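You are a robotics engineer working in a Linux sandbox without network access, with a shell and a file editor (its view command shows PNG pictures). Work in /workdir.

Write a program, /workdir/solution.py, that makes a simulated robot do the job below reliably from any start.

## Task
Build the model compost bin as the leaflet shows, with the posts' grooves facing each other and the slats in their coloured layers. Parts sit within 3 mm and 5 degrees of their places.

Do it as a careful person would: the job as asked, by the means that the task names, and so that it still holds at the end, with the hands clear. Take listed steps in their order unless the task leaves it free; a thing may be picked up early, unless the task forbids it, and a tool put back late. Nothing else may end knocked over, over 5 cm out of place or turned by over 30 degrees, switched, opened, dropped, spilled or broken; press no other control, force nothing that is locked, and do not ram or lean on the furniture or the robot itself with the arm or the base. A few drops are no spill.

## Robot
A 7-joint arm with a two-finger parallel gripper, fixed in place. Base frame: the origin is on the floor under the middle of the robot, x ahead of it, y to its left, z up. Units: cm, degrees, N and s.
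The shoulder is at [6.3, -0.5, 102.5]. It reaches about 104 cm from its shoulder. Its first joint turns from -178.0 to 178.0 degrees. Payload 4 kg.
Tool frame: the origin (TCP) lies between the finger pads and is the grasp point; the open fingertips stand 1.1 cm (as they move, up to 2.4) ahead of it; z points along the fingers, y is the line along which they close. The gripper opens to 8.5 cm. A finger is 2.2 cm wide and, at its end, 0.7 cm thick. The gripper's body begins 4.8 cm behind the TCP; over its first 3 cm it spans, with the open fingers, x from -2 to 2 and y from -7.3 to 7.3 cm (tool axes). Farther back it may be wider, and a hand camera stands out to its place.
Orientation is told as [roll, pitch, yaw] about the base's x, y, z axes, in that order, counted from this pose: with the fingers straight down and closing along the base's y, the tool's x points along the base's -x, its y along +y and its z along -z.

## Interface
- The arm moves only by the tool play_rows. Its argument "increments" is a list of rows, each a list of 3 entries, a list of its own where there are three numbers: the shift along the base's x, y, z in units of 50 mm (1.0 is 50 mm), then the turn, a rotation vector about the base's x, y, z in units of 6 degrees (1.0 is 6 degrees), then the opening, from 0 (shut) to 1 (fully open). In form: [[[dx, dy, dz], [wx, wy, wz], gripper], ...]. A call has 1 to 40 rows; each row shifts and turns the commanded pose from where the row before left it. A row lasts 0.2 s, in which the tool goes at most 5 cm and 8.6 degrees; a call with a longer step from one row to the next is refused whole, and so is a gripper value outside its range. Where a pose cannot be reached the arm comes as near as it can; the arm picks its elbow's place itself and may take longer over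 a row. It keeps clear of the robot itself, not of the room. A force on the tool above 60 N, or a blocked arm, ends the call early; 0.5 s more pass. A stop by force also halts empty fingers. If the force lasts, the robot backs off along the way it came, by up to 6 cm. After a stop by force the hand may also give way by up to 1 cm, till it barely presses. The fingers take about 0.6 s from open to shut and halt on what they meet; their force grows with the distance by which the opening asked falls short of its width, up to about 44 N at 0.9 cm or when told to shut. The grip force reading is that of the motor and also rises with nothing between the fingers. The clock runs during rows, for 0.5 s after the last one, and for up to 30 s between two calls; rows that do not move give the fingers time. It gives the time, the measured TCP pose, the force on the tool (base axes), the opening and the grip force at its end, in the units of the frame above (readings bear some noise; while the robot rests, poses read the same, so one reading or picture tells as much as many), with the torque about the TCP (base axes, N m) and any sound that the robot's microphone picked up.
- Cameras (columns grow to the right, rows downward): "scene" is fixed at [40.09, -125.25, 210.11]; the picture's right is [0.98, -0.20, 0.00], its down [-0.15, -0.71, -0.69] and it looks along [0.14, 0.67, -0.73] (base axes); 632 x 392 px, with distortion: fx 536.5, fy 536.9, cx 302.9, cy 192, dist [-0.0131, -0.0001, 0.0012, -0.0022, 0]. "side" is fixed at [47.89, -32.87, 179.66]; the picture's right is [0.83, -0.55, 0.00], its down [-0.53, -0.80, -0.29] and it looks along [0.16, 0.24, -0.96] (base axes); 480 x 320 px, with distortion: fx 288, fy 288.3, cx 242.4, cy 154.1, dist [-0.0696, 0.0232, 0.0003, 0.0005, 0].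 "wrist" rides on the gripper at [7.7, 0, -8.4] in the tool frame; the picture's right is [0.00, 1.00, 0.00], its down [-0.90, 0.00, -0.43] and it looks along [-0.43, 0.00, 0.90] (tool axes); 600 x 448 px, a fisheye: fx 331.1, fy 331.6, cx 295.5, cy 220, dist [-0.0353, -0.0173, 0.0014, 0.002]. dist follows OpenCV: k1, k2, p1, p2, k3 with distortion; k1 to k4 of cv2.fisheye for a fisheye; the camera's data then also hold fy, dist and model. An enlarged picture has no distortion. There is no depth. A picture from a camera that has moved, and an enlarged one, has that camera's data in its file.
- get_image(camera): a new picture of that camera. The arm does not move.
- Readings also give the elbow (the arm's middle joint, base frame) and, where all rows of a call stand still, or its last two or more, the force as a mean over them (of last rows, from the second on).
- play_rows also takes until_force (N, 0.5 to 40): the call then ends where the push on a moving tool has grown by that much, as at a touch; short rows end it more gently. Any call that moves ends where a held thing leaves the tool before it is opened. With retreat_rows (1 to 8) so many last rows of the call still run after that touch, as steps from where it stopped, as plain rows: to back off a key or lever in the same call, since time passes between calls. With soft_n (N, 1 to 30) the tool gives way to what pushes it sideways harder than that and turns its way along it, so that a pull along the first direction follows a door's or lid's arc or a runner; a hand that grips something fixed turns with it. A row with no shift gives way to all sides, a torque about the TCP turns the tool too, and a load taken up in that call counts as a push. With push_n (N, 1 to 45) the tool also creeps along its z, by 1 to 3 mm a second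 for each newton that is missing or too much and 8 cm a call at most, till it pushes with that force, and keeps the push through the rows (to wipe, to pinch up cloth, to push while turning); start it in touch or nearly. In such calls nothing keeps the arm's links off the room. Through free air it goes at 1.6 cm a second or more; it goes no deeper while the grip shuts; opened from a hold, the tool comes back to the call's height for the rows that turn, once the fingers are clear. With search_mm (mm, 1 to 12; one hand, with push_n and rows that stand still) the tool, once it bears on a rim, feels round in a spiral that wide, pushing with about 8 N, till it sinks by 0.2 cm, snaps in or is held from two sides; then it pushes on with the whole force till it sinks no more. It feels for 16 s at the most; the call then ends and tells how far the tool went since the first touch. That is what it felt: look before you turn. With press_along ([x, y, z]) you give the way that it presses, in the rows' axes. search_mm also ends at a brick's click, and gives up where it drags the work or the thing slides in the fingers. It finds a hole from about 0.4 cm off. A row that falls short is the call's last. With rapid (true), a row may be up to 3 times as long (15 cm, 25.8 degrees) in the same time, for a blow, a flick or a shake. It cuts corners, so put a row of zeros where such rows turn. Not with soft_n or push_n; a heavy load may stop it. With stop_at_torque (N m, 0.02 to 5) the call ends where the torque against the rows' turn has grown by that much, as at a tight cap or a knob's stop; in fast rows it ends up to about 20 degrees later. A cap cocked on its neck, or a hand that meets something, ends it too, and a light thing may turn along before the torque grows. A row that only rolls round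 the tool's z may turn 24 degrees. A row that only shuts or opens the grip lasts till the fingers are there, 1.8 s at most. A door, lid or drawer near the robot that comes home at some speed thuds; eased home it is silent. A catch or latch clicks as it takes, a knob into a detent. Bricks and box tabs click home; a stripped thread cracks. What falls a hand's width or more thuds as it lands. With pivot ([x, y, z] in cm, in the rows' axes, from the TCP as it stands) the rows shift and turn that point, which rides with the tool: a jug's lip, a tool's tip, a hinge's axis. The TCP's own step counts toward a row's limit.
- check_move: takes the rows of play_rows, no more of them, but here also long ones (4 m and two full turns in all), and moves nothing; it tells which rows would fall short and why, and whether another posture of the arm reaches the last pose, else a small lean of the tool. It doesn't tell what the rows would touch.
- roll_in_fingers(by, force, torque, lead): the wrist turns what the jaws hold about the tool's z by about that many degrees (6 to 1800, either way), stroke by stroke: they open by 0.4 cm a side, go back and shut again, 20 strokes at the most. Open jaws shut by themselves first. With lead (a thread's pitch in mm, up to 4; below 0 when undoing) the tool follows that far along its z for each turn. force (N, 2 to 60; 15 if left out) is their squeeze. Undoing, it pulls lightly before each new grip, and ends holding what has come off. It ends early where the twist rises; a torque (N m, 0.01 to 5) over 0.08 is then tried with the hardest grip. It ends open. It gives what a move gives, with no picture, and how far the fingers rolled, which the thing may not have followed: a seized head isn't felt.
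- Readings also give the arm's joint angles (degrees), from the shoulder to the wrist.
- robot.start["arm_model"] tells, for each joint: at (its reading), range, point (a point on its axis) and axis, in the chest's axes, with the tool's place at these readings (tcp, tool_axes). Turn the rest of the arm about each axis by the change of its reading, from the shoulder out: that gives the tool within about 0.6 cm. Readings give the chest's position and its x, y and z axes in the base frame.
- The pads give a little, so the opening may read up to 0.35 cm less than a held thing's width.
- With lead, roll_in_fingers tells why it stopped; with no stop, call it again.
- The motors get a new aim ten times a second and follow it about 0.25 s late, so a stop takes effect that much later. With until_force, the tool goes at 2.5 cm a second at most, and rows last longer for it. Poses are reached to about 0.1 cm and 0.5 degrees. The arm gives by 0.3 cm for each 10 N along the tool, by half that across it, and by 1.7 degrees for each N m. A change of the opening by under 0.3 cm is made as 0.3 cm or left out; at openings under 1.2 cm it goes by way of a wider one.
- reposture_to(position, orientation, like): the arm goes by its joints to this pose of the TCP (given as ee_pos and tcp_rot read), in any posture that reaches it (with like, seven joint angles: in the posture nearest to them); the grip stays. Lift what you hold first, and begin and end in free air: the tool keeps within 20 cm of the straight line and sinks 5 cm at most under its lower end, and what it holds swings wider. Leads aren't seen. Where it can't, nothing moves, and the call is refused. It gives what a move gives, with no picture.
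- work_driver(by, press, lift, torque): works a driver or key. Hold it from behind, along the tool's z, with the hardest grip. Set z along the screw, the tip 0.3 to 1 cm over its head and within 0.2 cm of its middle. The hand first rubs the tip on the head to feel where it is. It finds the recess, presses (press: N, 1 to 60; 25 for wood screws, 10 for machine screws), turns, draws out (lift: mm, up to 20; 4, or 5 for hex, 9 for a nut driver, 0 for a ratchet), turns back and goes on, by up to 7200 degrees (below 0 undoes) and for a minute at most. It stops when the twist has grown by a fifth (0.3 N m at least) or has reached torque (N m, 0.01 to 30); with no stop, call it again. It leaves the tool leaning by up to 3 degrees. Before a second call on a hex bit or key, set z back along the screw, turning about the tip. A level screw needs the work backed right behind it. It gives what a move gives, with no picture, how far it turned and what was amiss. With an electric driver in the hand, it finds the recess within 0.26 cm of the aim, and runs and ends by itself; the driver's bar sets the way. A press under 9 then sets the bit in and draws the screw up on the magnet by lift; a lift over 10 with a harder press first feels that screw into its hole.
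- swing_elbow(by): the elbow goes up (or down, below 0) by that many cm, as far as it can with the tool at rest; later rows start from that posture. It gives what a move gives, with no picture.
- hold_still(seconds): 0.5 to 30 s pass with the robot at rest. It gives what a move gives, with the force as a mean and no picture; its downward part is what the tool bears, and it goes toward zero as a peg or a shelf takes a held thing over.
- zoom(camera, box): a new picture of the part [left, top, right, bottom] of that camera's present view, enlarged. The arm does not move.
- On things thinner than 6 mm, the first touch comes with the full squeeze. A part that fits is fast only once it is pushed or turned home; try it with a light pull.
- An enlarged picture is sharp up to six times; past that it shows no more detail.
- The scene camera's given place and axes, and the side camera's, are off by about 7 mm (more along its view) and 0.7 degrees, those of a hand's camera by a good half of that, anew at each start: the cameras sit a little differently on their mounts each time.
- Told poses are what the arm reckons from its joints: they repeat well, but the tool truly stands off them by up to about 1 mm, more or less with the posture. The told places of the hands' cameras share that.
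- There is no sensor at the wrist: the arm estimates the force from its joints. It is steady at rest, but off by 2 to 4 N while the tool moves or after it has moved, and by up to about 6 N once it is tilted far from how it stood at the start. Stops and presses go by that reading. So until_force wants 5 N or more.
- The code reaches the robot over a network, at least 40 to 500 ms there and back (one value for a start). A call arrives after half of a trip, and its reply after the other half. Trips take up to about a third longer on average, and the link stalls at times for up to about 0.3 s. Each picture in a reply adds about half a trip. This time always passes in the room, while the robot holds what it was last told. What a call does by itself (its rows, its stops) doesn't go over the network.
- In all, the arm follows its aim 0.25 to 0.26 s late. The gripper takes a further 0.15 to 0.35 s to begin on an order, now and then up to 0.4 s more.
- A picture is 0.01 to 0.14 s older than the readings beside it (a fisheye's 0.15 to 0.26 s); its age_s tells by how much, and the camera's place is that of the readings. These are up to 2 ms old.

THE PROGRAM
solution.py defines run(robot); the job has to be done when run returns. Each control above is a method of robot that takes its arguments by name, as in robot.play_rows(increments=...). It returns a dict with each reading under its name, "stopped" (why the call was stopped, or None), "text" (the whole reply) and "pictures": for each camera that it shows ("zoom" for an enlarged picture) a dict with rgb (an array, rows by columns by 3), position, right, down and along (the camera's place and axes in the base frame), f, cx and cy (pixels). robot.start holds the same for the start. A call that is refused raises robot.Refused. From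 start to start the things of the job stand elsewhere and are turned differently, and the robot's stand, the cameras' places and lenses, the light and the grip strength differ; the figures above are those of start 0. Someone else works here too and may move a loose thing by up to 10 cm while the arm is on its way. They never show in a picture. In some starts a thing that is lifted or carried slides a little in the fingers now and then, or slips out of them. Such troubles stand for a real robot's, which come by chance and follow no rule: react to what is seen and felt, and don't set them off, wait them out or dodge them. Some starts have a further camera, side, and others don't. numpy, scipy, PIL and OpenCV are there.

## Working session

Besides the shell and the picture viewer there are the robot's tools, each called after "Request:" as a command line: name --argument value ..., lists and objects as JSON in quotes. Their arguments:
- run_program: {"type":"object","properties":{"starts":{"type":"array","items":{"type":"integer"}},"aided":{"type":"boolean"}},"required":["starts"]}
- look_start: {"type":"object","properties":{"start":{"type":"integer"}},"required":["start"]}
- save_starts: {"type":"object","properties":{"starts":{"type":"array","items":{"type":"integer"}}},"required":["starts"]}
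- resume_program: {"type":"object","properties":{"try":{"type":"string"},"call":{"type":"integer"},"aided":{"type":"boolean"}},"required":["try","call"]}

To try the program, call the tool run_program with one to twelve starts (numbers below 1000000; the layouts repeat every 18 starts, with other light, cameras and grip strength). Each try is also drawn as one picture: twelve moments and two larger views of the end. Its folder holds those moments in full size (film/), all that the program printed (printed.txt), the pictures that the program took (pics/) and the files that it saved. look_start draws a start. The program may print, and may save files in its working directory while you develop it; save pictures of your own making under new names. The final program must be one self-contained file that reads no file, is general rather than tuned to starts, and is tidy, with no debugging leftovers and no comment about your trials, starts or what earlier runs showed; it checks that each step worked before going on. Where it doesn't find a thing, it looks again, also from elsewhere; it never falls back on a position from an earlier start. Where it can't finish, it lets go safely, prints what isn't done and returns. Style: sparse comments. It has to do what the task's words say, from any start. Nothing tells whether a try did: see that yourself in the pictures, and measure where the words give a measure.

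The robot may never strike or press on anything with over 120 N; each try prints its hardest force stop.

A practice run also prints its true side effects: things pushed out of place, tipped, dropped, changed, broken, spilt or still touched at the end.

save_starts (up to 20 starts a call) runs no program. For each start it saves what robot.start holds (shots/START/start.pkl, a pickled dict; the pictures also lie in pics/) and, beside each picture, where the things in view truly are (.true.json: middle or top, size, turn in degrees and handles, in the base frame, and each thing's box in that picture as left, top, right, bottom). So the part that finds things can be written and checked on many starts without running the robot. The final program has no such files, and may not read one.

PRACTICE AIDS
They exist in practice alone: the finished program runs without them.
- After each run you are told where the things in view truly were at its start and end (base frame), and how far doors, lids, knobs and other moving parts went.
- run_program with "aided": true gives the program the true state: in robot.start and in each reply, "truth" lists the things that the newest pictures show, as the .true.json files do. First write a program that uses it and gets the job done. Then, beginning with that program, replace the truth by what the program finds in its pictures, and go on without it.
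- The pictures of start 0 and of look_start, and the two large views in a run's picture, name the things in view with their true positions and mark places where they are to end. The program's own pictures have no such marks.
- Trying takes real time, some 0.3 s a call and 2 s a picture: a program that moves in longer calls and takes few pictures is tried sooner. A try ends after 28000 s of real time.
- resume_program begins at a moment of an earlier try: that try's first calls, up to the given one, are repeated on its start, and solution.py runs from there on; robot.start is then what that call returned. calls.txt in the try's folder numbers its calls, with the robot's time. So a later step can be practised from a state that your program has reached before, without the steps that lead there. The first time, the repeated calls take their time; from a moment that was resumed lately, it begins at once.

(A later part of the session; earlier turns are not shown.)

```bash
cd /workdir && cat src/e_plan.py
```

```text
# ---------------------------------------------------------------- grasps and paths

class Part:
    """A thing in pose T; `hints` are poses to try first if it gets lost."""

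    def __init__(self, kind, T, colour=None):
        self.kind, self.shape, self.T, self.colour, self.hints = kind, SHAPES[kind], T, colour, []
        self.name = '%s %s' % (colour, kind) if colour else kind
        self.material = colour or {'holder': 'post', 'thermometer': 'steel'}.get(kind, kind)

    def solids(self, grow=0.0):
        return placed(self.T, self.shape.solids, grow)

    @property
    def skin(self):
        return carry(self.T, self.shape.skin)

    @property
    def middle(self):
        return carry(self.T, self.shape.middle)

    @property
    def upright(self):
        return slant(self.T[:3, 2]) < 8


def backed(T, by):
    return shifted(T, -by * T[:3, 2])


def about_middle(kind, turns):
    middle = SHAPES[kind].middle
    return np.array([pose(middle, R) @ pose(-middle) for R in turns])


def yaws(n):
    return np.array([turned(rz(360 * k / n)) for k in range(n)])


# Turns that bring each part onto itself.
TWINS = {'post': yaws(1), 'tube': yaws(24), 'lid': yaws(4), 'thermometer': yaws(24),
         'slat': about_middle('slat', [rz(0), rz(180), rx(180), ry(180)])}
# A tool pose in the frame of a part; the fields may be arrays.
Grasp = namedtuple('Grasp', 'G width cost')
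PLAY, BACK_OFF = 1.4, 5.0


def family(width, headings, leans, contacts, frames=yaws(1)):
    """Grasps through contacts given as point, depth between the fingers and cost."""
    return [Grasp(F @ backed(pose(point, attitude(heading, lean)), fingertip(width) - depth), width, cost)
            for F in frames for heading in headings for lean in leans for point, depth, cost in contacts]


def grasps_of(kind):
    all_round = range(0, 360, 15)
    if kind in ('post', 'tube'):
        length, width, headings, step = (POST_H, 2.4, all_round[::6], 5) if kind == 'post' else (TUBE_H, 2.2, all_round, 10)
        grasps = family(width, headings, range(-120, 121, step), [
            ([0, 0, length - down], depth, 0.4 * (3 - depth) + 0.2 * (down - 1.5))
            for down in (1.5, 4.5) for depth in (3.0, 1.0, 0.3, -0.3)])
    elif kind == 'slat':
        grasps = family(0.6, (0, 180), range(-65, 66, 5), [
            ([x, 0, SLAT_H - down], 1.0, (x / 2.5) ** 2 + 0.8 - down)
            for x in np.arange(-4, 4.1, 0.5) for down in (0.2, 0.5, 0.8)], TWINS[kind][::2])
        for lean in range(-70, 71, 5):
            grasps += family(SLAT_H, (0, 180), [lean], [
                ([x, 0, 1.1 * abs(np.sin(np.radians(lean))) - reach], 0.0, (x / 4) ** 2 + 1.5 - reach)
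                for x in range(-4, 5, 2) for reach in (0.15, 0.7, 1.4)], TWINS[kind][::2] @ pose(SLAT_H / 2 * UP, rx(90)))
    elif kind == 'lid':
        grasps = family(4.4, all_round, range(-20, 21, 5), [([0, 0, LID_H + up], 1.0, up - 1.3) for up in (1.35, 1.55, 1.75)])
    else:
        stem_in_view = [*range(-48, 7, 6), *range(72, 121, 6)]
        grasps = family(2 * DIAL_R, all_round, stem_in_view, [([0, 0, z], 1.0, 2 * z - 1.2) for z in (0.6, 1.0, 1.3)])
        grasps += family(2 * STEM_R, all_round, range(82, 181, 7), [
            ([0, 0, z], depth, 3.5 - 2 * depth) for z in (-1.7, -2.4, -3.5, -5.0) for depth in (0.45, 1.0)])
    return Grasp(*map(np.array, zip(*grasps)))


GRASPS = {kind: grasps_of(kind) for kind in TWINS}


def effort(T, rise):
    """Cost of working in these tool poses and above them; the camera sees worse from below."""
    lean = 180 - slant(T[..., :3, 2])
    cost = (lean / 35) ** 2 * np.where(T[..., 2, 0] > -0.02, 1, 2.5) + 4 * np.log1p((T[..., 2, 1] / 0.3) ** 2)
    able = lean < 75
    cost[able] += strain(T[able]) + 0.5 * strain(raised(T[able], rise))
    return np.where(able, cost, np.inf)


def cramped(world, poses, width):
    gap = 0.6
    for T in poses:
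        gap = world.gap(carry(T, hand_skin(width)), gap)
        if gap < 0.12:
            return np.inf
    return 3 * ((0.6 - gap) / 0.45) ** 2


def best_transfer(T, lift, grasps, goals, extras, drop, pick_world, place_world, bound):
    """Cost, grasp and goal's index of the cheapest way for a part from T to a goal. With T None it is already held."""
    costs = grasps.cost + (0 if T is None else effort(T @ grasps.G, lift))
    usable = np.flatnonzero(costs < bound)
    costs = costs[usable] + [effort(goal @ grasps.G[usable], drop + 1.5) + extra for goal, extra in zip(goals, extras)]
    best, picks, tried = None, {}, 0
    for option in np.argsort(costs, None):
        cost, index, k = costs.flat[option], option // len(usable), usable[option % len(usable)]
        if cost >= bound or tried > 1500:
            break
        G, width = grasps.G[k], grasps.width[k]
        if k not in picks:
            picks[k] = 0 if T is None else cramped(
                pick_world, [backed(T @ G, d) for d in (0, 1, 2.5, BACK_OFF)] + [raised(T @ G, lift)], width + PLAY)
        cost += picks[k]
        if cost < bound:
            tried += 1
            cost += cramped(place_world, [raised(goals[index] @ G, h) for h in np.linspace(0, drop + 1, 5)], width + 0.8)
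        if cost < bound:
            bound, best = cost, (cost, Grasp(G, width, 0.0), index)
    return best


def lifted(T, height):
    """The pose at a greater height, drawn towards the robot if it would be out of reach."""
    T = raised(T, max(0.0, height - T[2, 3]))
    inward = unit((SHOULDER - T[:3, 3]) * [1, 1, 0])
    return next((S for d in range(0, 16) for S in [shifted(T, d * inward)] if strain(S) < np.inf), None)


def line(*poses):
    out = []
    for A, B in zip(poses, poses[1:]):
        shift, turn = difference(A, B)
        out += [between(A, B, s) for s in np.linspace(0, 1, int(max(norm(shift) / 1.5, norm(turn) / 4.5)) + 2)[1:]]
    return out


def clear(path, body, world, margin):
    return all(world.gap(carry(T, body), 2.0) >= margin for T in path)


def hop(start, goal, body, world, margin):
    """A direct way to a pose nearby."""
    shift, turn = difference(start, goal)
    if norm(shift[:2]) < 9 and norm(turn) < 35:
        for path in ([goal], [raised(start, max(0, shift[2])), raised(goal, max(0, -shift[2])), goal]):
            if clear(line(start, *path), body, world, margin) and strain(np.array(path)).max() < np.inf:
                return path
    return None


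def high_route(start, goal, body, world, margin, ceiling):
    """Poses that lead the body (points in the tool's frame) over everything."""
    for extra in (0, 3, 6, 10):
        a, b = (lifted(T, ceiling + extra + T[2, 3] - carry(T, body)[:, 2].min()) for T in (start, goal))
        if a is None or b is None:
            continue
        qa, qb = joints_for(a), joints_for(b)
        n = int(max(norm(a[:3, 3] - b[:3, 3]) / 3.3, np.abs(qb - qa).max() / 5.5, norm(difference(a, b)[1]) / 6)) + 1
        swing = [tool_for(q) for q in np.linspace(qa, qb, n + 1)]
        if clear(swing, body, world, 1.5) and clear(line(start, a) + line(b, goal), body, world, margin):
            return swing + [goal]
    return None


def cheapest_walk(cost, height, ends):
    """Lattice nodes (turn, x, y) of the cheapest way between two of them."""
    cost[:, [0, -1]] = cost[:, :, [0, -1]] = np.inf
    strides = np.array(cost.strides) // cost.itemsize
    steps = np.array([(1, 0, 0), (0, 1, 0), (0, 0, 1), (0, 1, 1), (0, 1, -1)])
    a = np.flatnonzero(cost < np.inf)[:, None].repeat(len(steps), 1)
    b = np.minimum(a + steps @ strides, cost.size - 1)
    weight = (norm(steps, axis=1) + np.abs(height.flat[a] - height.flat[b])) * (cost.flat[a] + cost.flat[b])
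    edge = weight < np.inf
    first, last = ends @ strides
    onward = dijkstra(sparse.csr_matrix((weight[edge], (a[edge], b[edge])), (cost.size,) * 2), False, last, True)[1]
    walk = [first]
    while onward[walk[-1]] >= 0:
        walk.append(onward[walk[-1]])
    return np.unravel_index(walk, cost.shape) if walk[-1] == last else None


def low_route(start, goal, body, world, margin, load, hazard):
    """Poses that keep a load close over what it passes, and away from bad places to fall."""
    qa, qb = joints_for(start), joints_for(goal)
    if np.isnan(qa + qb).any():
        return None
    n = int(max(np.abs(qb - qa)[4:].max(), norm(difference(start, goal)[1])) / 12) + 1
    ground = GROUND[::round(1 / CELL), ::round(1 / CELL)]
    origins = ground.reshape(-1, 3) + 200 * UP
    relief = 200 - Solids(placed(np.eye(4), world.solids, 1.8)).hit(origins, -UP).reshape(ground.shape[:2])
    ends = np.round([T[:2, 3] - ground[0, 0, :2] for T in (start, goal)]).astype(int)
    corner = np.maximum(ends.min(0) - 22, 0)
    xs, ys = (np.arange(a, b) for a, b in zip(corner, np.minimum(ends.max(0) + 23, relief.shape)))
    heights, costs = [], []
    for q in np.linspace(qa, qb, n + 1):
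        R = tool_for(q)[:3, :3]
        points = body @ R.T
        points = points[np.argsort(points[:, 2])]
        cells, lowest = np.unique(np.round(points[:, :2]).astype(int), axis=0, return_index=True)
        heights.append(np.max([relief.take(xs + x, 0, mode='clip').take(ys + y, 1, mode='clip') - z
                               for (x, y), z in zip(cells, points[lowest, 2])], 0))
        T = np.tile(turned(R), (len(xs), len(ys), 1, 1))
        T[..., :3, 3] = ground[np.ix_(xs, ys)] + heights[-1][..., None] * UP
        fall = heights[-1] + (load @ R[2]).min() - TABLE
        costs.append(1 + (fall / 5) ** 2 + hazard(T[..., :3, 3] + R @ load.mean(0)) + strain(T))
    walk = cheapest_walk(np.array(costs), np.array(heights), np.c_[[0, n], ends - corner])
    if walk is None:
        return None
    turn, x, y = ndimage.gaussian_filter1d(np.array(walk, float), 1.5, mode='nearest')
    z = ndimage.maximum_filter1d(np.array(heights)[walk], 5)
    places = np.c_[x, y, z] + [*corner + ground[0, 0, :2], 0]
    path = [pose(p, tool_for(qa + (qb - qa) * k / n)[:3, :3]) for p, k in zip(places[1:-1:2], turn[1:-1:2])]
    path = [raised(start, max(0, z[0] - start[2, 3])), *path, raised(goal, max(0, z[-1] - goal[2, 3])), goal]
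    return path if clear(line(start, *path), body, world, min(margin, 0.7)) else None
```

```bash
cd /workdir && cat src/f_scene.py
```

```text
# ---------------------------------------------------------------- looking at the table

# Spreads of a guessed pose, along and about three axes.
RESTING = np.array([0.6, 0.6, 0.06, 0.3, 0.3, 6.0])
FITTED = np.array([0.6, 0.6, 0.15, 0.6, 0.6, 6.0])
IN_GROOVES = np.array([0.02, 0.3, 0.3, 0.3, 2.0, 1.0])
FREE = np.array([1.0, 1.0, 1.0, 10.0, 10.0, 10.0])
IN_HAND = np.array([0.5, 0.04, 0.5, 0.5, 5.0, 0.5])
FLAT = ('base', 'rack', 'tray')
KIT = {('lid', None): 1, ('tube', None): 1, ('post', None): 4, **{('slat', c): 4 for c in COLOURS}, ('thermometer', None): 1}
RECESSES = {'post': 'socket', 'tube': 'hole', 'slat': 'slot'}
FLIP = {kind: about_middle(kind, [rx(180)])[0] for kind in TWINS}
MARKS = {
    'post': np.array(rectangle(1.4, 1.4, POST_H) + rectangle(0.7, 0.7, POST_H)),
    'tube': ring(1.25, TUBE_H, 8)[:, 0],
    'slat': strokes(rectangle(6.6, 0.4, SLAT_H), 1.5)[:, 0],
    'lid': np.r_[ring(2.3, LID_H + COLLAR_H, 12)[:, 0], strokes(rectangle(8.8, 8.8, LID_H), 6)[:, 0]],
    'thermometer': np.r_[ring(DIAL_R, DIAL_H / 2, 8)[:, 0], np.outer([-2, -4, -6, -7], UP)],
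    'socket': strokes(rectangle(1.5, 1.5, 0), 1.0)[:, 0],
    'hole': ring(1.4, 0, 12)[:, 0],
    'slot': strokes(rectangle(6.6, 0.5, 0), 1.5)[:, 0],
}


def marks(part):
    """The points of a part that a picture must show to measure it."""
    whole = part.kind in RECESSES and not part.upright or part.kind not in MARKS
    return part.skin[::5] if whole else carry(part.T, MARKS[part.kind])


def over(part, points, margin=0.0):
    """Whether points lie above a flat part."""
    return (np.abs(carry(inv(part.T), points)[..., :2]) < part.shape.solids[0][1][:2] + margin).all(-1)


def along(axis):
    return rz(bearing(axis)) @ ry(slant(axis))


class Scene:
    """The robot's knowledge of the table, and the means to look at it."""

    def __init__(self, robot):
        self.robot, self.arm = robot, Arm(robot)
        self.mount, self.calibrated = np.zeros(6), False
        self.lens = View(robot.get_image(camera='wrist')['pictures']['wrist'], self.mount)
        keep_shot(robot.last['pictures']['wrist'], self)  #DBG
        self.camera = inv(self.arm.tool) @ self.lens.told
        self.base, self.fixtures, self.loose, self.built, self.homes = None, [], [], {}, []
        self.held = self.grip = self.white = None
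        self.lost, self.unsure = {}, True

    def parts(self):
        return [p for p in [self.base, *self.fixtures, *self.loose, *self.built.values()] if p and p is not self.held]

    def flats(self):
        return [p for p in self.parts() if p.kind in FLAT]

    def screens(self, *without):
        return [s for p in self.parts() if p not in without for s in p.solids(0.03 if p.kind in FLAT else 0.08)]

    def world(self, *without):
        """Everything the hand must avoid; the leaflet stands behind the boards."""
        solids = [block((20, 130), (-100, 100), (60, TABLE))]
        back = max([p.skin[:, 0].max() for p in self.fixtures], default=82.0)
        solids += placed(pose([back + 3, 0, TABLE], ry(-48)), [block((0, 40), (-45, 40), (-20, 0))])
        return Solids(solids + [s for p in self.parts() if p not in without
                                for s in p.solids(0.25 if p.kind in ('post', 'tube', 'holder') and p.upright else 0.0)])

    def floor(self, point):
        flats = [p for p in self.parts() if (p.kind in FLAT or p.kind == 'lid') and over(p, point)]
        return max([p.T[2, 3] + (LID_H if p.kind == 'lid' else 0) for p in flats], default=TABLE)

    def hazard(self, points):
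        """How bad it is if the held part falls here: near the table's edge, off the boards, or into the bin."""
        boards = np.concatenate([p.skin for p in self.flats()])
        outside = np.maximum(boards.min(0) + [11, 5, 0] - points, points - boards.max(0) + 4)[..., :2].max(-1).clip(0)
        return (outside / 3) ** 2 + 4 * over(self.base, points, -3.5) * bool(self.held and self.held.kind == 'slat')

    def lose(self, part):
        """Takes a part off the map, to be looked for round its last pose."""
        self.loose = [p for p in self.loose if p is not part]
        self.built = {key: p for key, p in self.built.items() if p is not part}
        self.lost[part.name], part.hints = part, [part.T] + part.hints[:2]

    def load(self):
        return carry(self.grip, self.held.shape.skin) if self.held else np.zeros((0, 3))

    def body(self):
        return np.r_[hand_skin(self.arm.width), self.load()]

    def travel(self, goal):
        start, body, world = self.arm.tool, self.body(), self.world()
        way = start, goal, body, world, min(1.5, 0.8 * min(world.gap(carry(T, body)) for T in (start, goal)))
        ceiling = max([p.skin[:, 2].max() + 2.5 for p in self.parts()] + [TABLE + 18])
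        path = hop(*way) or self.held and low_route(*way, self.load(), self.hazard) or high_route(*way, ceiling)
        if not path:
            raise Trouble('no clear way for the arm')
        note_path(self, path)  #DBG
        pace = 3.0 if self.held else 4.5
        if len(path) > 3:
            self.arm.move(*path[:-1], pace=pace)
            self.arm.raise_elbow()
            path = path[-1:]
        self.arm.move(*path, pace=3.0)

    def in_the_way(self, tool, with_load=True):
        load = placed(tool @ self.grip, self.held.shape.solids, 0.08) if self.held and with_load else []
        return placed(tool, hand_solids(self.arm.width), 0.1 if with_load else 0.0) + load

    def lens_at(self, tool):
        self.lens.told = tool @ self.camera
        return self.lens.remount(self.mount)

    def picture(self, points=None, margin=0.8, with_load=True):
        """A picture of the hand camera, enlarged round the points if there are any."""
        if points is None:
            shot = self.robot.get_image(camera='wrist')['pictures']['wrist']
        else:
            lens = self.lens_at(self.arm.tool)
            uv = np.clip(lens.project(points), 0, lens.size)
            half = np.clip(np.ptp(uv, axis=0).max() / 2 + margin * lens.scale(points).max(), 50, lens.size.min() / 2 - 1)
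            centre = np.clip((uv.min(0) + uv.max(0)) / 2, half, lens.size - half)
            box = [int(x) for x in np.r_[centre - half, centre + half]]
            shot = self.robot.zoom(camera='wrist', box=box)['pictures']['zoom']
        keep_shot(shot, self)  #DBG
        return View(shot, self.mount, self.in_the_way(self.arm.tool, with_load), self.white)

    def facing(self, point, axes, distance, side=0.0):
        """The tool pose that has the point in the middle of the free part of the picture."""
        return pose(point - axes @ (self.camera[:3, 3] + [-0.19 * distance, side, 0.98 * distance]), axes)

    def views_of(self, points, stances, margin=0.8):
        """Enlarged pictures from stances given as heading (from the robot's), lean, side step and distance."""
        centre, world, views = points.mean(0), self.world(), []
        for heading, lean, side, distance in stances:
            for change, more in itertools.product((0, 10, -10, 20, -20, 30), (0, -3, 3, -6, 7)):
                turn = bearing(centre - SHOULDER) + heading
                T = self.facing(centre, attitude(turn, lean + change * np.cos(np.radians(heading))), distance + more, side)
                if strain(T) < 2 and world.gap(carry(T, self.body())) > 2.5:
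                    self.travel(T)
                    views.append(self.picture(points, margin))
                    break
        if not views:
            raise Trouble('no place to look from')
        return views

    def vantage(self, tool, landmarks, skip=0):
        """A pose near `tool`, turned like it, from which the landmarks are in plain view."""
        points = np.concatenate([marks(p) for p in landmarks]) + 0.12 * UP
        ahead, body, world = unit(tool[:3, 0] * [1, 1, 0]), self.body(), self.world()
        axes, screens = np.stack([ahead, np.cross(UP, ahead), UP]), self.screens(*landmarks)
        steps = itertools.product((0, -4, 4, -8, -13), (0, 3.5, -3.5, 7, -7, 12, -12, 18, -18), (2.5, 5, 8, 11, 15, 20))
        found = []
        for step in sorted(steps, key=norm):
            if len(found) > skip and norm(step) / 40 > sorted(f[0] for f in found)[skip]:
                break
            T = shifted(tool, np.array(step) @ axes)
            if strain(T) > 3.5:
                continue
            lens = self.lens_at(T)
            hidden = ~lens.covers(lens.project(points), 12) | Solids(screens + self.in_the_way(T)).hide(lens.eye, points)
            cost = norm(step) / 40 + 2.5 * hidden.mean() + (max(0, slant(lens.eye - points.mean(0)) - 20) / 40) ** 2
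            if self.held:
                cost += step[2] / 40 + self.hazard(carry(T, self.load().mean(0))) / 20
            if world.gap(carry(T, body)) > 1.8:
                found.append((cost, T))
        if len(found) <= skip:
            raise Trouble('no place to look from')
        return sorted(found, key=lambda f: f[0])[skip][1]

    def judge(self, part, views, found, others):
        """Edges confirm a part only as far as its colour is there too."""
        T, share = found
        if part.material not in ('post', 'tube', 'lid') + COLOURS:
            return T, share
        colour = colour_share(views, part.material, part.shape, T, others)
        log('        colour %s %.2f edges %.2f' % (part.name, colour, share))  #DBG
        return T, share * min(1.0, 0.1 + colour / 0.7)

    def refit(self, part, views, span=0.6, turns=(0,), sigma=RESTING, twins=yaws(1)):
        """Best pose of a part near its believed one, and how well the pictures confirm it."""
        others = self.screens(part, *(self.flats() if part.kind in RECESSES.values() else ()))
        frame = pose(marks(part).mean(0), rz(bearing(part.T[:3, 0])))
        guesses = [frame @ turned(rz(a)) @ inv(frame) @ part.T @ S for a in turns for S in twins]
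        step = max(0.05, span / 12)
        guesses = [part.T] + scan(views, part.shape, guesses, span, step, others, min(4, len(guesses)))
        fits = [fit(views, part.shape, T, sigma, others, 2.5 * step, pose(marks(Part(part.kind, T)).mean(0), frame[:3, :3]))
                for T in guesses]
        T, share = max((self.judge(part, views, f, others) for f in fits), key=lambda f: f[1])
        show('refit ' + part.name, views, part.shape, part.T, T, others, share)  #DBG
        return T, share

    def measure(self, part, fitted=False):
        """Updates a part from an enlarged picture; returns how far it was off, or None if it is not there."""
        views = [self.picture(marks(part), 1.2)]
        built = part in self.built.values()
        twins = yaws(4 if part.kind == 'post' and part.upright and not built else 1)
        sigma = RESTING if not (fitted or built) else IN_GROOVES if part.kind == 'slat' else FITTED
        T, share = self.refit(part, views, 0.6, (0,), sigma, twins)
        if share < 0.7:
            wider = self.refit(part, views, 1.5, range(-12, 13, 3), sigma, twins)
            T, share = wider if wider[1] > share + 0.15 else (T, share)
        if share < 0.5:
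            return None
        shift, turn = difference(part.T, T)
        part.T = T
        return norm(shift) + norm(turn) / 10

    def inspect(self, tool, landmarks, fitted=False):
        """Measures the landmarks from near a tool pose, if need be from a second place."""
        for skip in (0, 6):
            self.travel(self.vantage(tool, landmarks, skip))
            changes = [self.measure(p, fitted) for p in landmarks]
            if None not in changes:
                return max(changes)
        part = landmarks[changes.index(None)]
        self.unsure |= part not in self.loose
        if part.kind in TWINS:
            self.lose(part)
        raise Trouble('the %s is not where it was' % part.name)

    def measure_grip(self):
        """Finds how the held part sits between the fingers."""
        part, tool = self.held, self.arm.tool
        T, lens = tool @ self.grip, self.lens_at(tool)
        lens.hand = self.in_the_way(tool, False)
        points = carry(T, lens.visible(part.shape, T, ()).mean(1))
        views = [self.picture(points, 0.5, False)]
        pads = tool @ pose([0, 0, fingertip(self.arm.width) - 1.0])
        sigma = IN_HAND * ([1, 1, 1, 6, 1, 6] if self.arm.width > 2.7 or part.kind == 'thermometer' else 1)
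        best = fit_held(views, part.shape, T, sigma, pads)
        keep_grip(part, T, sigma, pads, best[0], self)  #DBG
        show('grip ' + part.name, views, part.shape, T, best[0], (), best[1], pads)  #DBG
        if best[1] < 0.45:
            raise Trouble('cannot see how the %s is held' % part.name)
        self.grip = inv(tool) @ best[0]


# ---------------------------------------------------------------- finding the parts

ALL_ROUND = [(0, 45, 0, 24), (0, 20, 13, 23), (0, -8, 0, 24), (0, 20, -13, 23)]
BOARD_TOP = TABLE + BOARD_H


class Finder(Scene):
    def __init__(self, robot):
        super().__init__(robot)
        self.asides = itertools.cycle((0.0, 5.0, -5.0))

    def missing(self, kind, colour=None):
        return KIT[kind, colour] - sum((p.kind, p.colour) == (kind, colour) for p in self.parts())

    def refresh(self):
        """Looks for lost parts where they were last, and failing that over the whole table."""
        if self.lost or self.unsure:
            self.arm.set_opening(FULL_OPENING)
        for part in list(self.lost.values()):
            self.unsure = self.unsure or not self.examine(part, part.middle)
        for _ in range(2):
            if self.unsure:
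                self.survey(next(self.asides))
                self.unsure = any(self.missing(*k) > 0 for k in KIT)
        self.lost, self.unsure = {}, False

    def survey(self, aside):
        views = self.overview(aside)
        (self.check_base if self.calibrated else self.find_base)(views)
        spots = [p.T for p in self.fixtures if p.kind in FLAT]
        if len(spots) < 2:
            wood = sum(plan_view(views, t, [BOARD_TOP]) for t in ('wood', 'lid', 'post') + COLOURS).clip(0, 1)
            spots = sorted((raised(T, BOARD_TOP) for T, _ in peaks(wood, (14.9, 15.2), range(-45, 45, 3), 2, 0.4)),
                           key=lambda T: -T[1, 3])
        for T in spots:
            views += self.views_of(carry(T, rectangle(17, 17, 0)), [
                (0, 12, 0, 42), (0, 26, 9 + aside, 40), (0, 26, -9 + aside, 40), (0, -4, 0, 40)], 1.0)
        self.fixtures = [p for p in self.fixtures if p.kind not in FLAT] + [
            p for kind, T in zip(('rack', 'tray'), spots) for p in self.confirm(kind, [(T, 1)], 0, views, 1, None, range(-4, 5), 2.0, 0.25)]
        if len(self.flats()) < 3:
            raise Trouble('the rack and the tray are not both in view')
        self.find_standing(views)
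        for kind, colour in KIT:
            for _ in range(self.missing(kind, colour)):
                if not self.search(Part(kind, np.eye(4), colour), views):
                    break
        show_all(self, views)  #DBG

    def overview(self, aside):
        views = []
        for x, y, heading in ((62, 20, 8), (64, -10, -4), (60, -38, -14)):
            axes = attitude(heading, 10)
            T = lifted(pose([x - aside, y + aside, TABLE + 50] - axes @ self.camera[:3, 3], axes), 0)
            if not self.base and not views:
                self.arm.move(raised(self.arm.tool, max(0, TABLE + 34 - self.arm.tool[2, 3])))
                self.arm.reposture(T)
            self.travel(T)
            views.append(self.picture())
        self.white = table_white(views)
        for v in views:
            v.white = self.white
        return views

    def base_by_colour(self, views):
        spots = peaks(plan_view(views, 'base', [TABLE + BASE_H]), (10, 10), range(0, 90, 3), 1, 0.15)
        if not spots:
            raise Trouble('the base is not in view')
        return raised(spots[0][0], TABLE + BASE_H)

    def find_base(self, views):
        """Finds the base, and on it how the hand's camera truly sits."""
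        self.base = Part('base', self.base_by_colour(views))
        close = self.views_of(carry(self.base.T, rectangle(10, 10, 0)), [
            (0, 24, 0, 33), (0, 8, 9, 32), (75, 15, 0, 32), (135, -3, 0, 31), (0, 8, -9, 32), (-75, 15, 0, 32),
            (-135, -3, 0, 31)], 1.5)
        result = calibrate(close, self.base.T, self.mount)
        log('calibration', len(close), result and (result[0], result[1][:3, 3], bearing(result[1][:3, 0]), result[2]))  #DBG
        if result is None or result[2] > 0.04:
            raise Trouble('the base did not show well enough to calibrate the camera')
        self.mount, self.base.T, self.calibrated = result[0], result[1], True
        for v in views:
            v.remount(self.mount)

    def check_base(self, views):
        """Follows the base, with what is built on it, if it has been moved."""
        before = self.base.T
        for again in (False, True):
            if again:
                self.move_base(nearest(self.base_by_colour(views) @ yaws(4), before))
            close = self.views_of(carry(self.base.T, rectangle(10, 10, 0)), [(0, 24, 0, 36), (0, 8, 10, 35), (0, 8, -10, 35)], 3.0)
            views += close
            for span, turns in ((0.6, (0,)), (3.0, range(-8, 9, 2))):
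                T, share = self.refit(self.base, close, span, turns)
                if share > 0.55:
                    return self.move_base(T)
        self.move_base(before)
        raise Trouble('the base is not in view')

    def move_base(self, T):
        for part in self.built.values():
            part.T = T @ inv(self.base.T) @ part.T
        self.base.T = T

    def confirm(self, kind, spots, height, views, count, colour=None, turns=(0,), span=0.9, least=0.5):
        """The best-fitting parts of a kind at the spots found by colour."""
        found = []
        for T, score in spots:
            part = Part(kind, raised(T, height), colour)
            near = [v for v in views if v.covers(v.project(part.middle))]
            if near and (kind in FLAT or all(norm(part.middle - p.middle) > 1.5 for p in self.parts())):
                part.T, share = self.refit(part, sorted(near, key=lambda v: -v.scale(part.middle))[:4], span, turns)
                log('      colour %.2f' % score, T[:2, 3])  #DBG
                if share > least:
                    found.append((share + score / 2, part))
        best = []
        for _, part in sorted(found, key=lambda f: -f[0]):
            if len(best) < count and all(norm(part.middle - p.middle) > 2.0 for p in best):
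                best.append(part)
        return best

    def find_standing(self, views):
        """Finds the parts that stand on the boards, and remembers the recesses that hold them."""
        boards, foot = [p for p in self.fixtures if p.kind in FLAT], BOARD_TOP - SLOT_DEPTH
        zone = np.any([over(p, GROUND, 1.0) for p in boards], 0)

        def wanted(kind, colour=None):
            return self.missing(kind, colour) * (Part(kind, None, colour).name not in self.lost)

        def standing(material, heights, half, turns, count):
            return peaks(plan_view(views, material, BOARD_TOP + np.array(heights)) * zone, half, turns, count + 1, 0.15)

        if self.missing('lid'):
            spots = peaks(plan_view(views, 'lid', [BOARD_TOP + LID_H]), (8.7, 8.7), range(0, 90, 3), 1, 0.4)
            self.loose += [p for T, score in spots for p in self.confirm('lid', [(T, score)], self.floor(T[:3, 3]), views, 1, None, range(-3, 4))]
        if wanted('tube'):
            self.loose += self.confirm('tube', standing('tube', (2, 5, 8, 11), (0.9, 0.9), [0], 1), foot, views, 1)
        if wanted('post'):
            spots = standing('post', (2, 5, 8), (1.1, 1.1), [0], 5)
            self.loose += self.confirm('post', spots, foot, views, wanted('post'), None, range(0, 360, 6))
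            spots = [s for s in spots if all(norm((s[0][:3, 3] - p.middle)[:2]) > 3 for p in self.loose)]
            self.fixtures += self.confirm('holder', spots, BOARD_TOP, views, 3 - len(self.fixtures))
        for colour in COLOURS:
            if wanted('slat', colour):
                spots = standing(colour, [2], (6.35, 0.4), range(0, 180, 3), 4)
                self.loose += self.confirm('slat', spots, foot, views, wanted('slat', colour), colour, range(-2, 3), least=0.4)
        for part, board in itertools.product(self.loose, boards):
            if (part.kind in RECESSES and part.upright and over(board, part.middle) and part.T[2, 3] < foot + SLOT_DEPTH / 2
                    and all(norm(p.T[:2, 3] - part.T[:2, 3]) > 2 for p in self.recesses())):
                self.homes.append((RECESSES[part.kind], board.kind, inv(board.T) @ raised(part.T, SLOT_DEPTH)))

    def recesses(self):
        return [Part(kind, board.T @ T) for kind, on, T in self.homes for board in self.fixtures if board.kind == on]

    def search(self, part, views):
        """Examines the places where the pictures show something unknown in the part's colour."""
        steel, last = part.material == 'steel', self.lost.get(part.name)
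        known = [s for p in self.parts() if p.material in ALIKE[part.material] for s in p.solids(0.2)]
        plan = sum(plan_view(views, part.material, [TABLE + h], known) for h in ((1.2, 3.3) if steel else (0.8, 2.2, 3.6)))
        if last:
            likely = norm((GROUND - last.middle)[..., :2], axis=-1) < 15
        else:
            likely = np.any([over(p, GROUND, 4.0) for p in self.fixtures if p.kind == ('rack' if part.colour else 'tray')], 0)
        zone = np.any([over(p, GROUND, 25.0 if last else 5.0) for p in self.flats()], 0)
        spots = peaks(plan * zone * np.where(likely, 1.0, 0.3), (1.6, 1.6), [0], 4, 0.01, 0.8 if steel else 0.3)
        log('spots', part.name, [(T[:2, 3], round(s, 2)) for T, s in spots])  #DBG
        part = last or part
        locate = self.locate_thermometer if steel else self.examine
        return any(locate(part, T[:3, 3]) for T, _ in spots) or last and self.examine(part, last.middle)

    def keep(self, part, T, share):
        """Puts a part on the map if the pictures confirm it and it rests on something."""
        solid = skin(part.shape.solids[:1], 0.4)
        gap = Solids(self.screens() + [block((20, 130), (-100, 100), (60, TABLE))]).gap(carry(T, solid))
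        log('   keep', part.name, '%.2f gap %.2f' % (share, gap), carry(T, part.shape.middle), T[:3, 0], T[:3, 2], true_place(self, part, T))  #DBG
        if share < 0.5 or not (-1.7 if part.kind != 'thermometer' else -0.5) < gap < 0.4:
            return False
        part.T = T
        self.loose.append(part)
        self.lost.pop(part.name, None)
        return True

    def examine(self, part, place):
        """Looks from four sides for a part that lies any way up near a place."""
        if part.kind == 'thermometer' and self.locate_thermometer(part, part.T[:3, 3]):
            return True
        things = [p for p in self.parts() if p.kind not in FLAT + ('lid',)]
        alike, screens = ([s for p in things if (p.material in ALIKE[part.material]) == same for s in p.solids(0.15)]
                          for same in (True, False))
        for reach in (11.0, 9.0):
            centre = np.array([*place[:2], self.floor(place) + max(1.5, part.shape.middle[2])])
            views = self.views_of(centre + ring(reach, 0, 8)[:, 0], ALL_ROUND, 0)
            votes = [evidence(v, part.material, alike, screens) for v in views]
            found = lump(views, votes, centre, self.world())
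            note_lump(self, part, views, votes, centre, found)  #DBG
            if found is None:
                return False
            place, axes = found
            if norm((place - centre)[:2]) < 4:
                break
        if part.kind == 'thermometer':
            return self.locate_thermometer(part, place)
        return self.keep(part, *self.pose_of(part, views, votes, place, axes[0 if part.kind == 'lid' else 2]))

    def pose_of(self, part, views, votes, middle, axis):
        """Pose of a part from its rough middle and axis. Its top is up, or else away from where its foot came down."""
        shape, others = part.shape, self.screens()
        upwards = axis[2] if abs(axis[2]) > 0.5 else axis @ (middle - [*part.T[:2, 3], middle[2]] + part.T[:3, 2])
        frame = pose(middle, along(axis if upwards > 0 else -axis))
        period, posture = {'slat': (180, ry(-90)), 'tube': (1, rz(0))}.get(part.kind, (90, rz(0)))
        guesses = [frame @ turned(rz(a) @ posture) @ pose(-shape.middle) for a in range(0, period, 30)]
        covers = sorted((cover_best(views, votes, shape, T, self.floor(middle)) for T in guesses), key=lambda c: -c[1])
        twins = yaws(4) if part.kind == 'post' else yaws(1)
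        guesses = [T @ S for T, score in covers[:3] if score > 0.7 * covers[0][1] for S in twins] + part.hints
        T, share = max((self.judge(part, views, fit(views, shape, T, FREE, others, 0.4), others) for T in guesses), key=lambda f: f[1])
        show('examine ' + part.name, views, shape, covers[0][0], T, others, share, always=True)  #DBG
        return T @ FLIP[part.kind] if part.kind == 'slat' and T[2, 2] < 0 else T, share

    def locate_thermometer(self, part, place):
        """Finds the thermometer, lying or standing on its dial, from the place of its head."""
        head, world, others = np.array([*place[:2], self.floor(place) + DIAL_R]), self.world(), self.screens()
        views = self.views_of(head + ring(7.0, 0, 8)[:, 0], [(0, 22, 0, 25), (65, 0, 0, 25), (-65, 0, 0, 25)], 0)
        guesses = []
        for floor in {self.floor(head + d) for d in ring(1.5, 0, 8)[:, 0]}:
            guesses.append(pose([*head[:2], floor + DIAL_H], rx(180)))
            for heading, tilt in itertools.product(range(0, 360, 8), (14.5, 8, 2, -4, -10, 22)):
                T = pose([*head[:2], floor + DIAL_R + 0.1], rz(heading) @ ry(90 - tilt)) @ pose(-DIAL_H / 2 * UP)
                if -0.6 < world.gap(carry(T, np.outer([-3, -4, -5, -6, -7], UP))) < 0.9:
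                    guesses.append(T)
        guesses = scan(views, part.shape, guesses, 1.8, 0.15, others, 6) + part.hints
        T, share = max((fit(views, part.shape, T, FREE, others, 0.4) for T in guesses), key=lambda f: f[1])
        show('thermometer', views, part.shape, guesses[0], T, others, share)  #DBG
        return self.keep(part, pose(T[:3, 3], along(T[:3, 2])), share)
```

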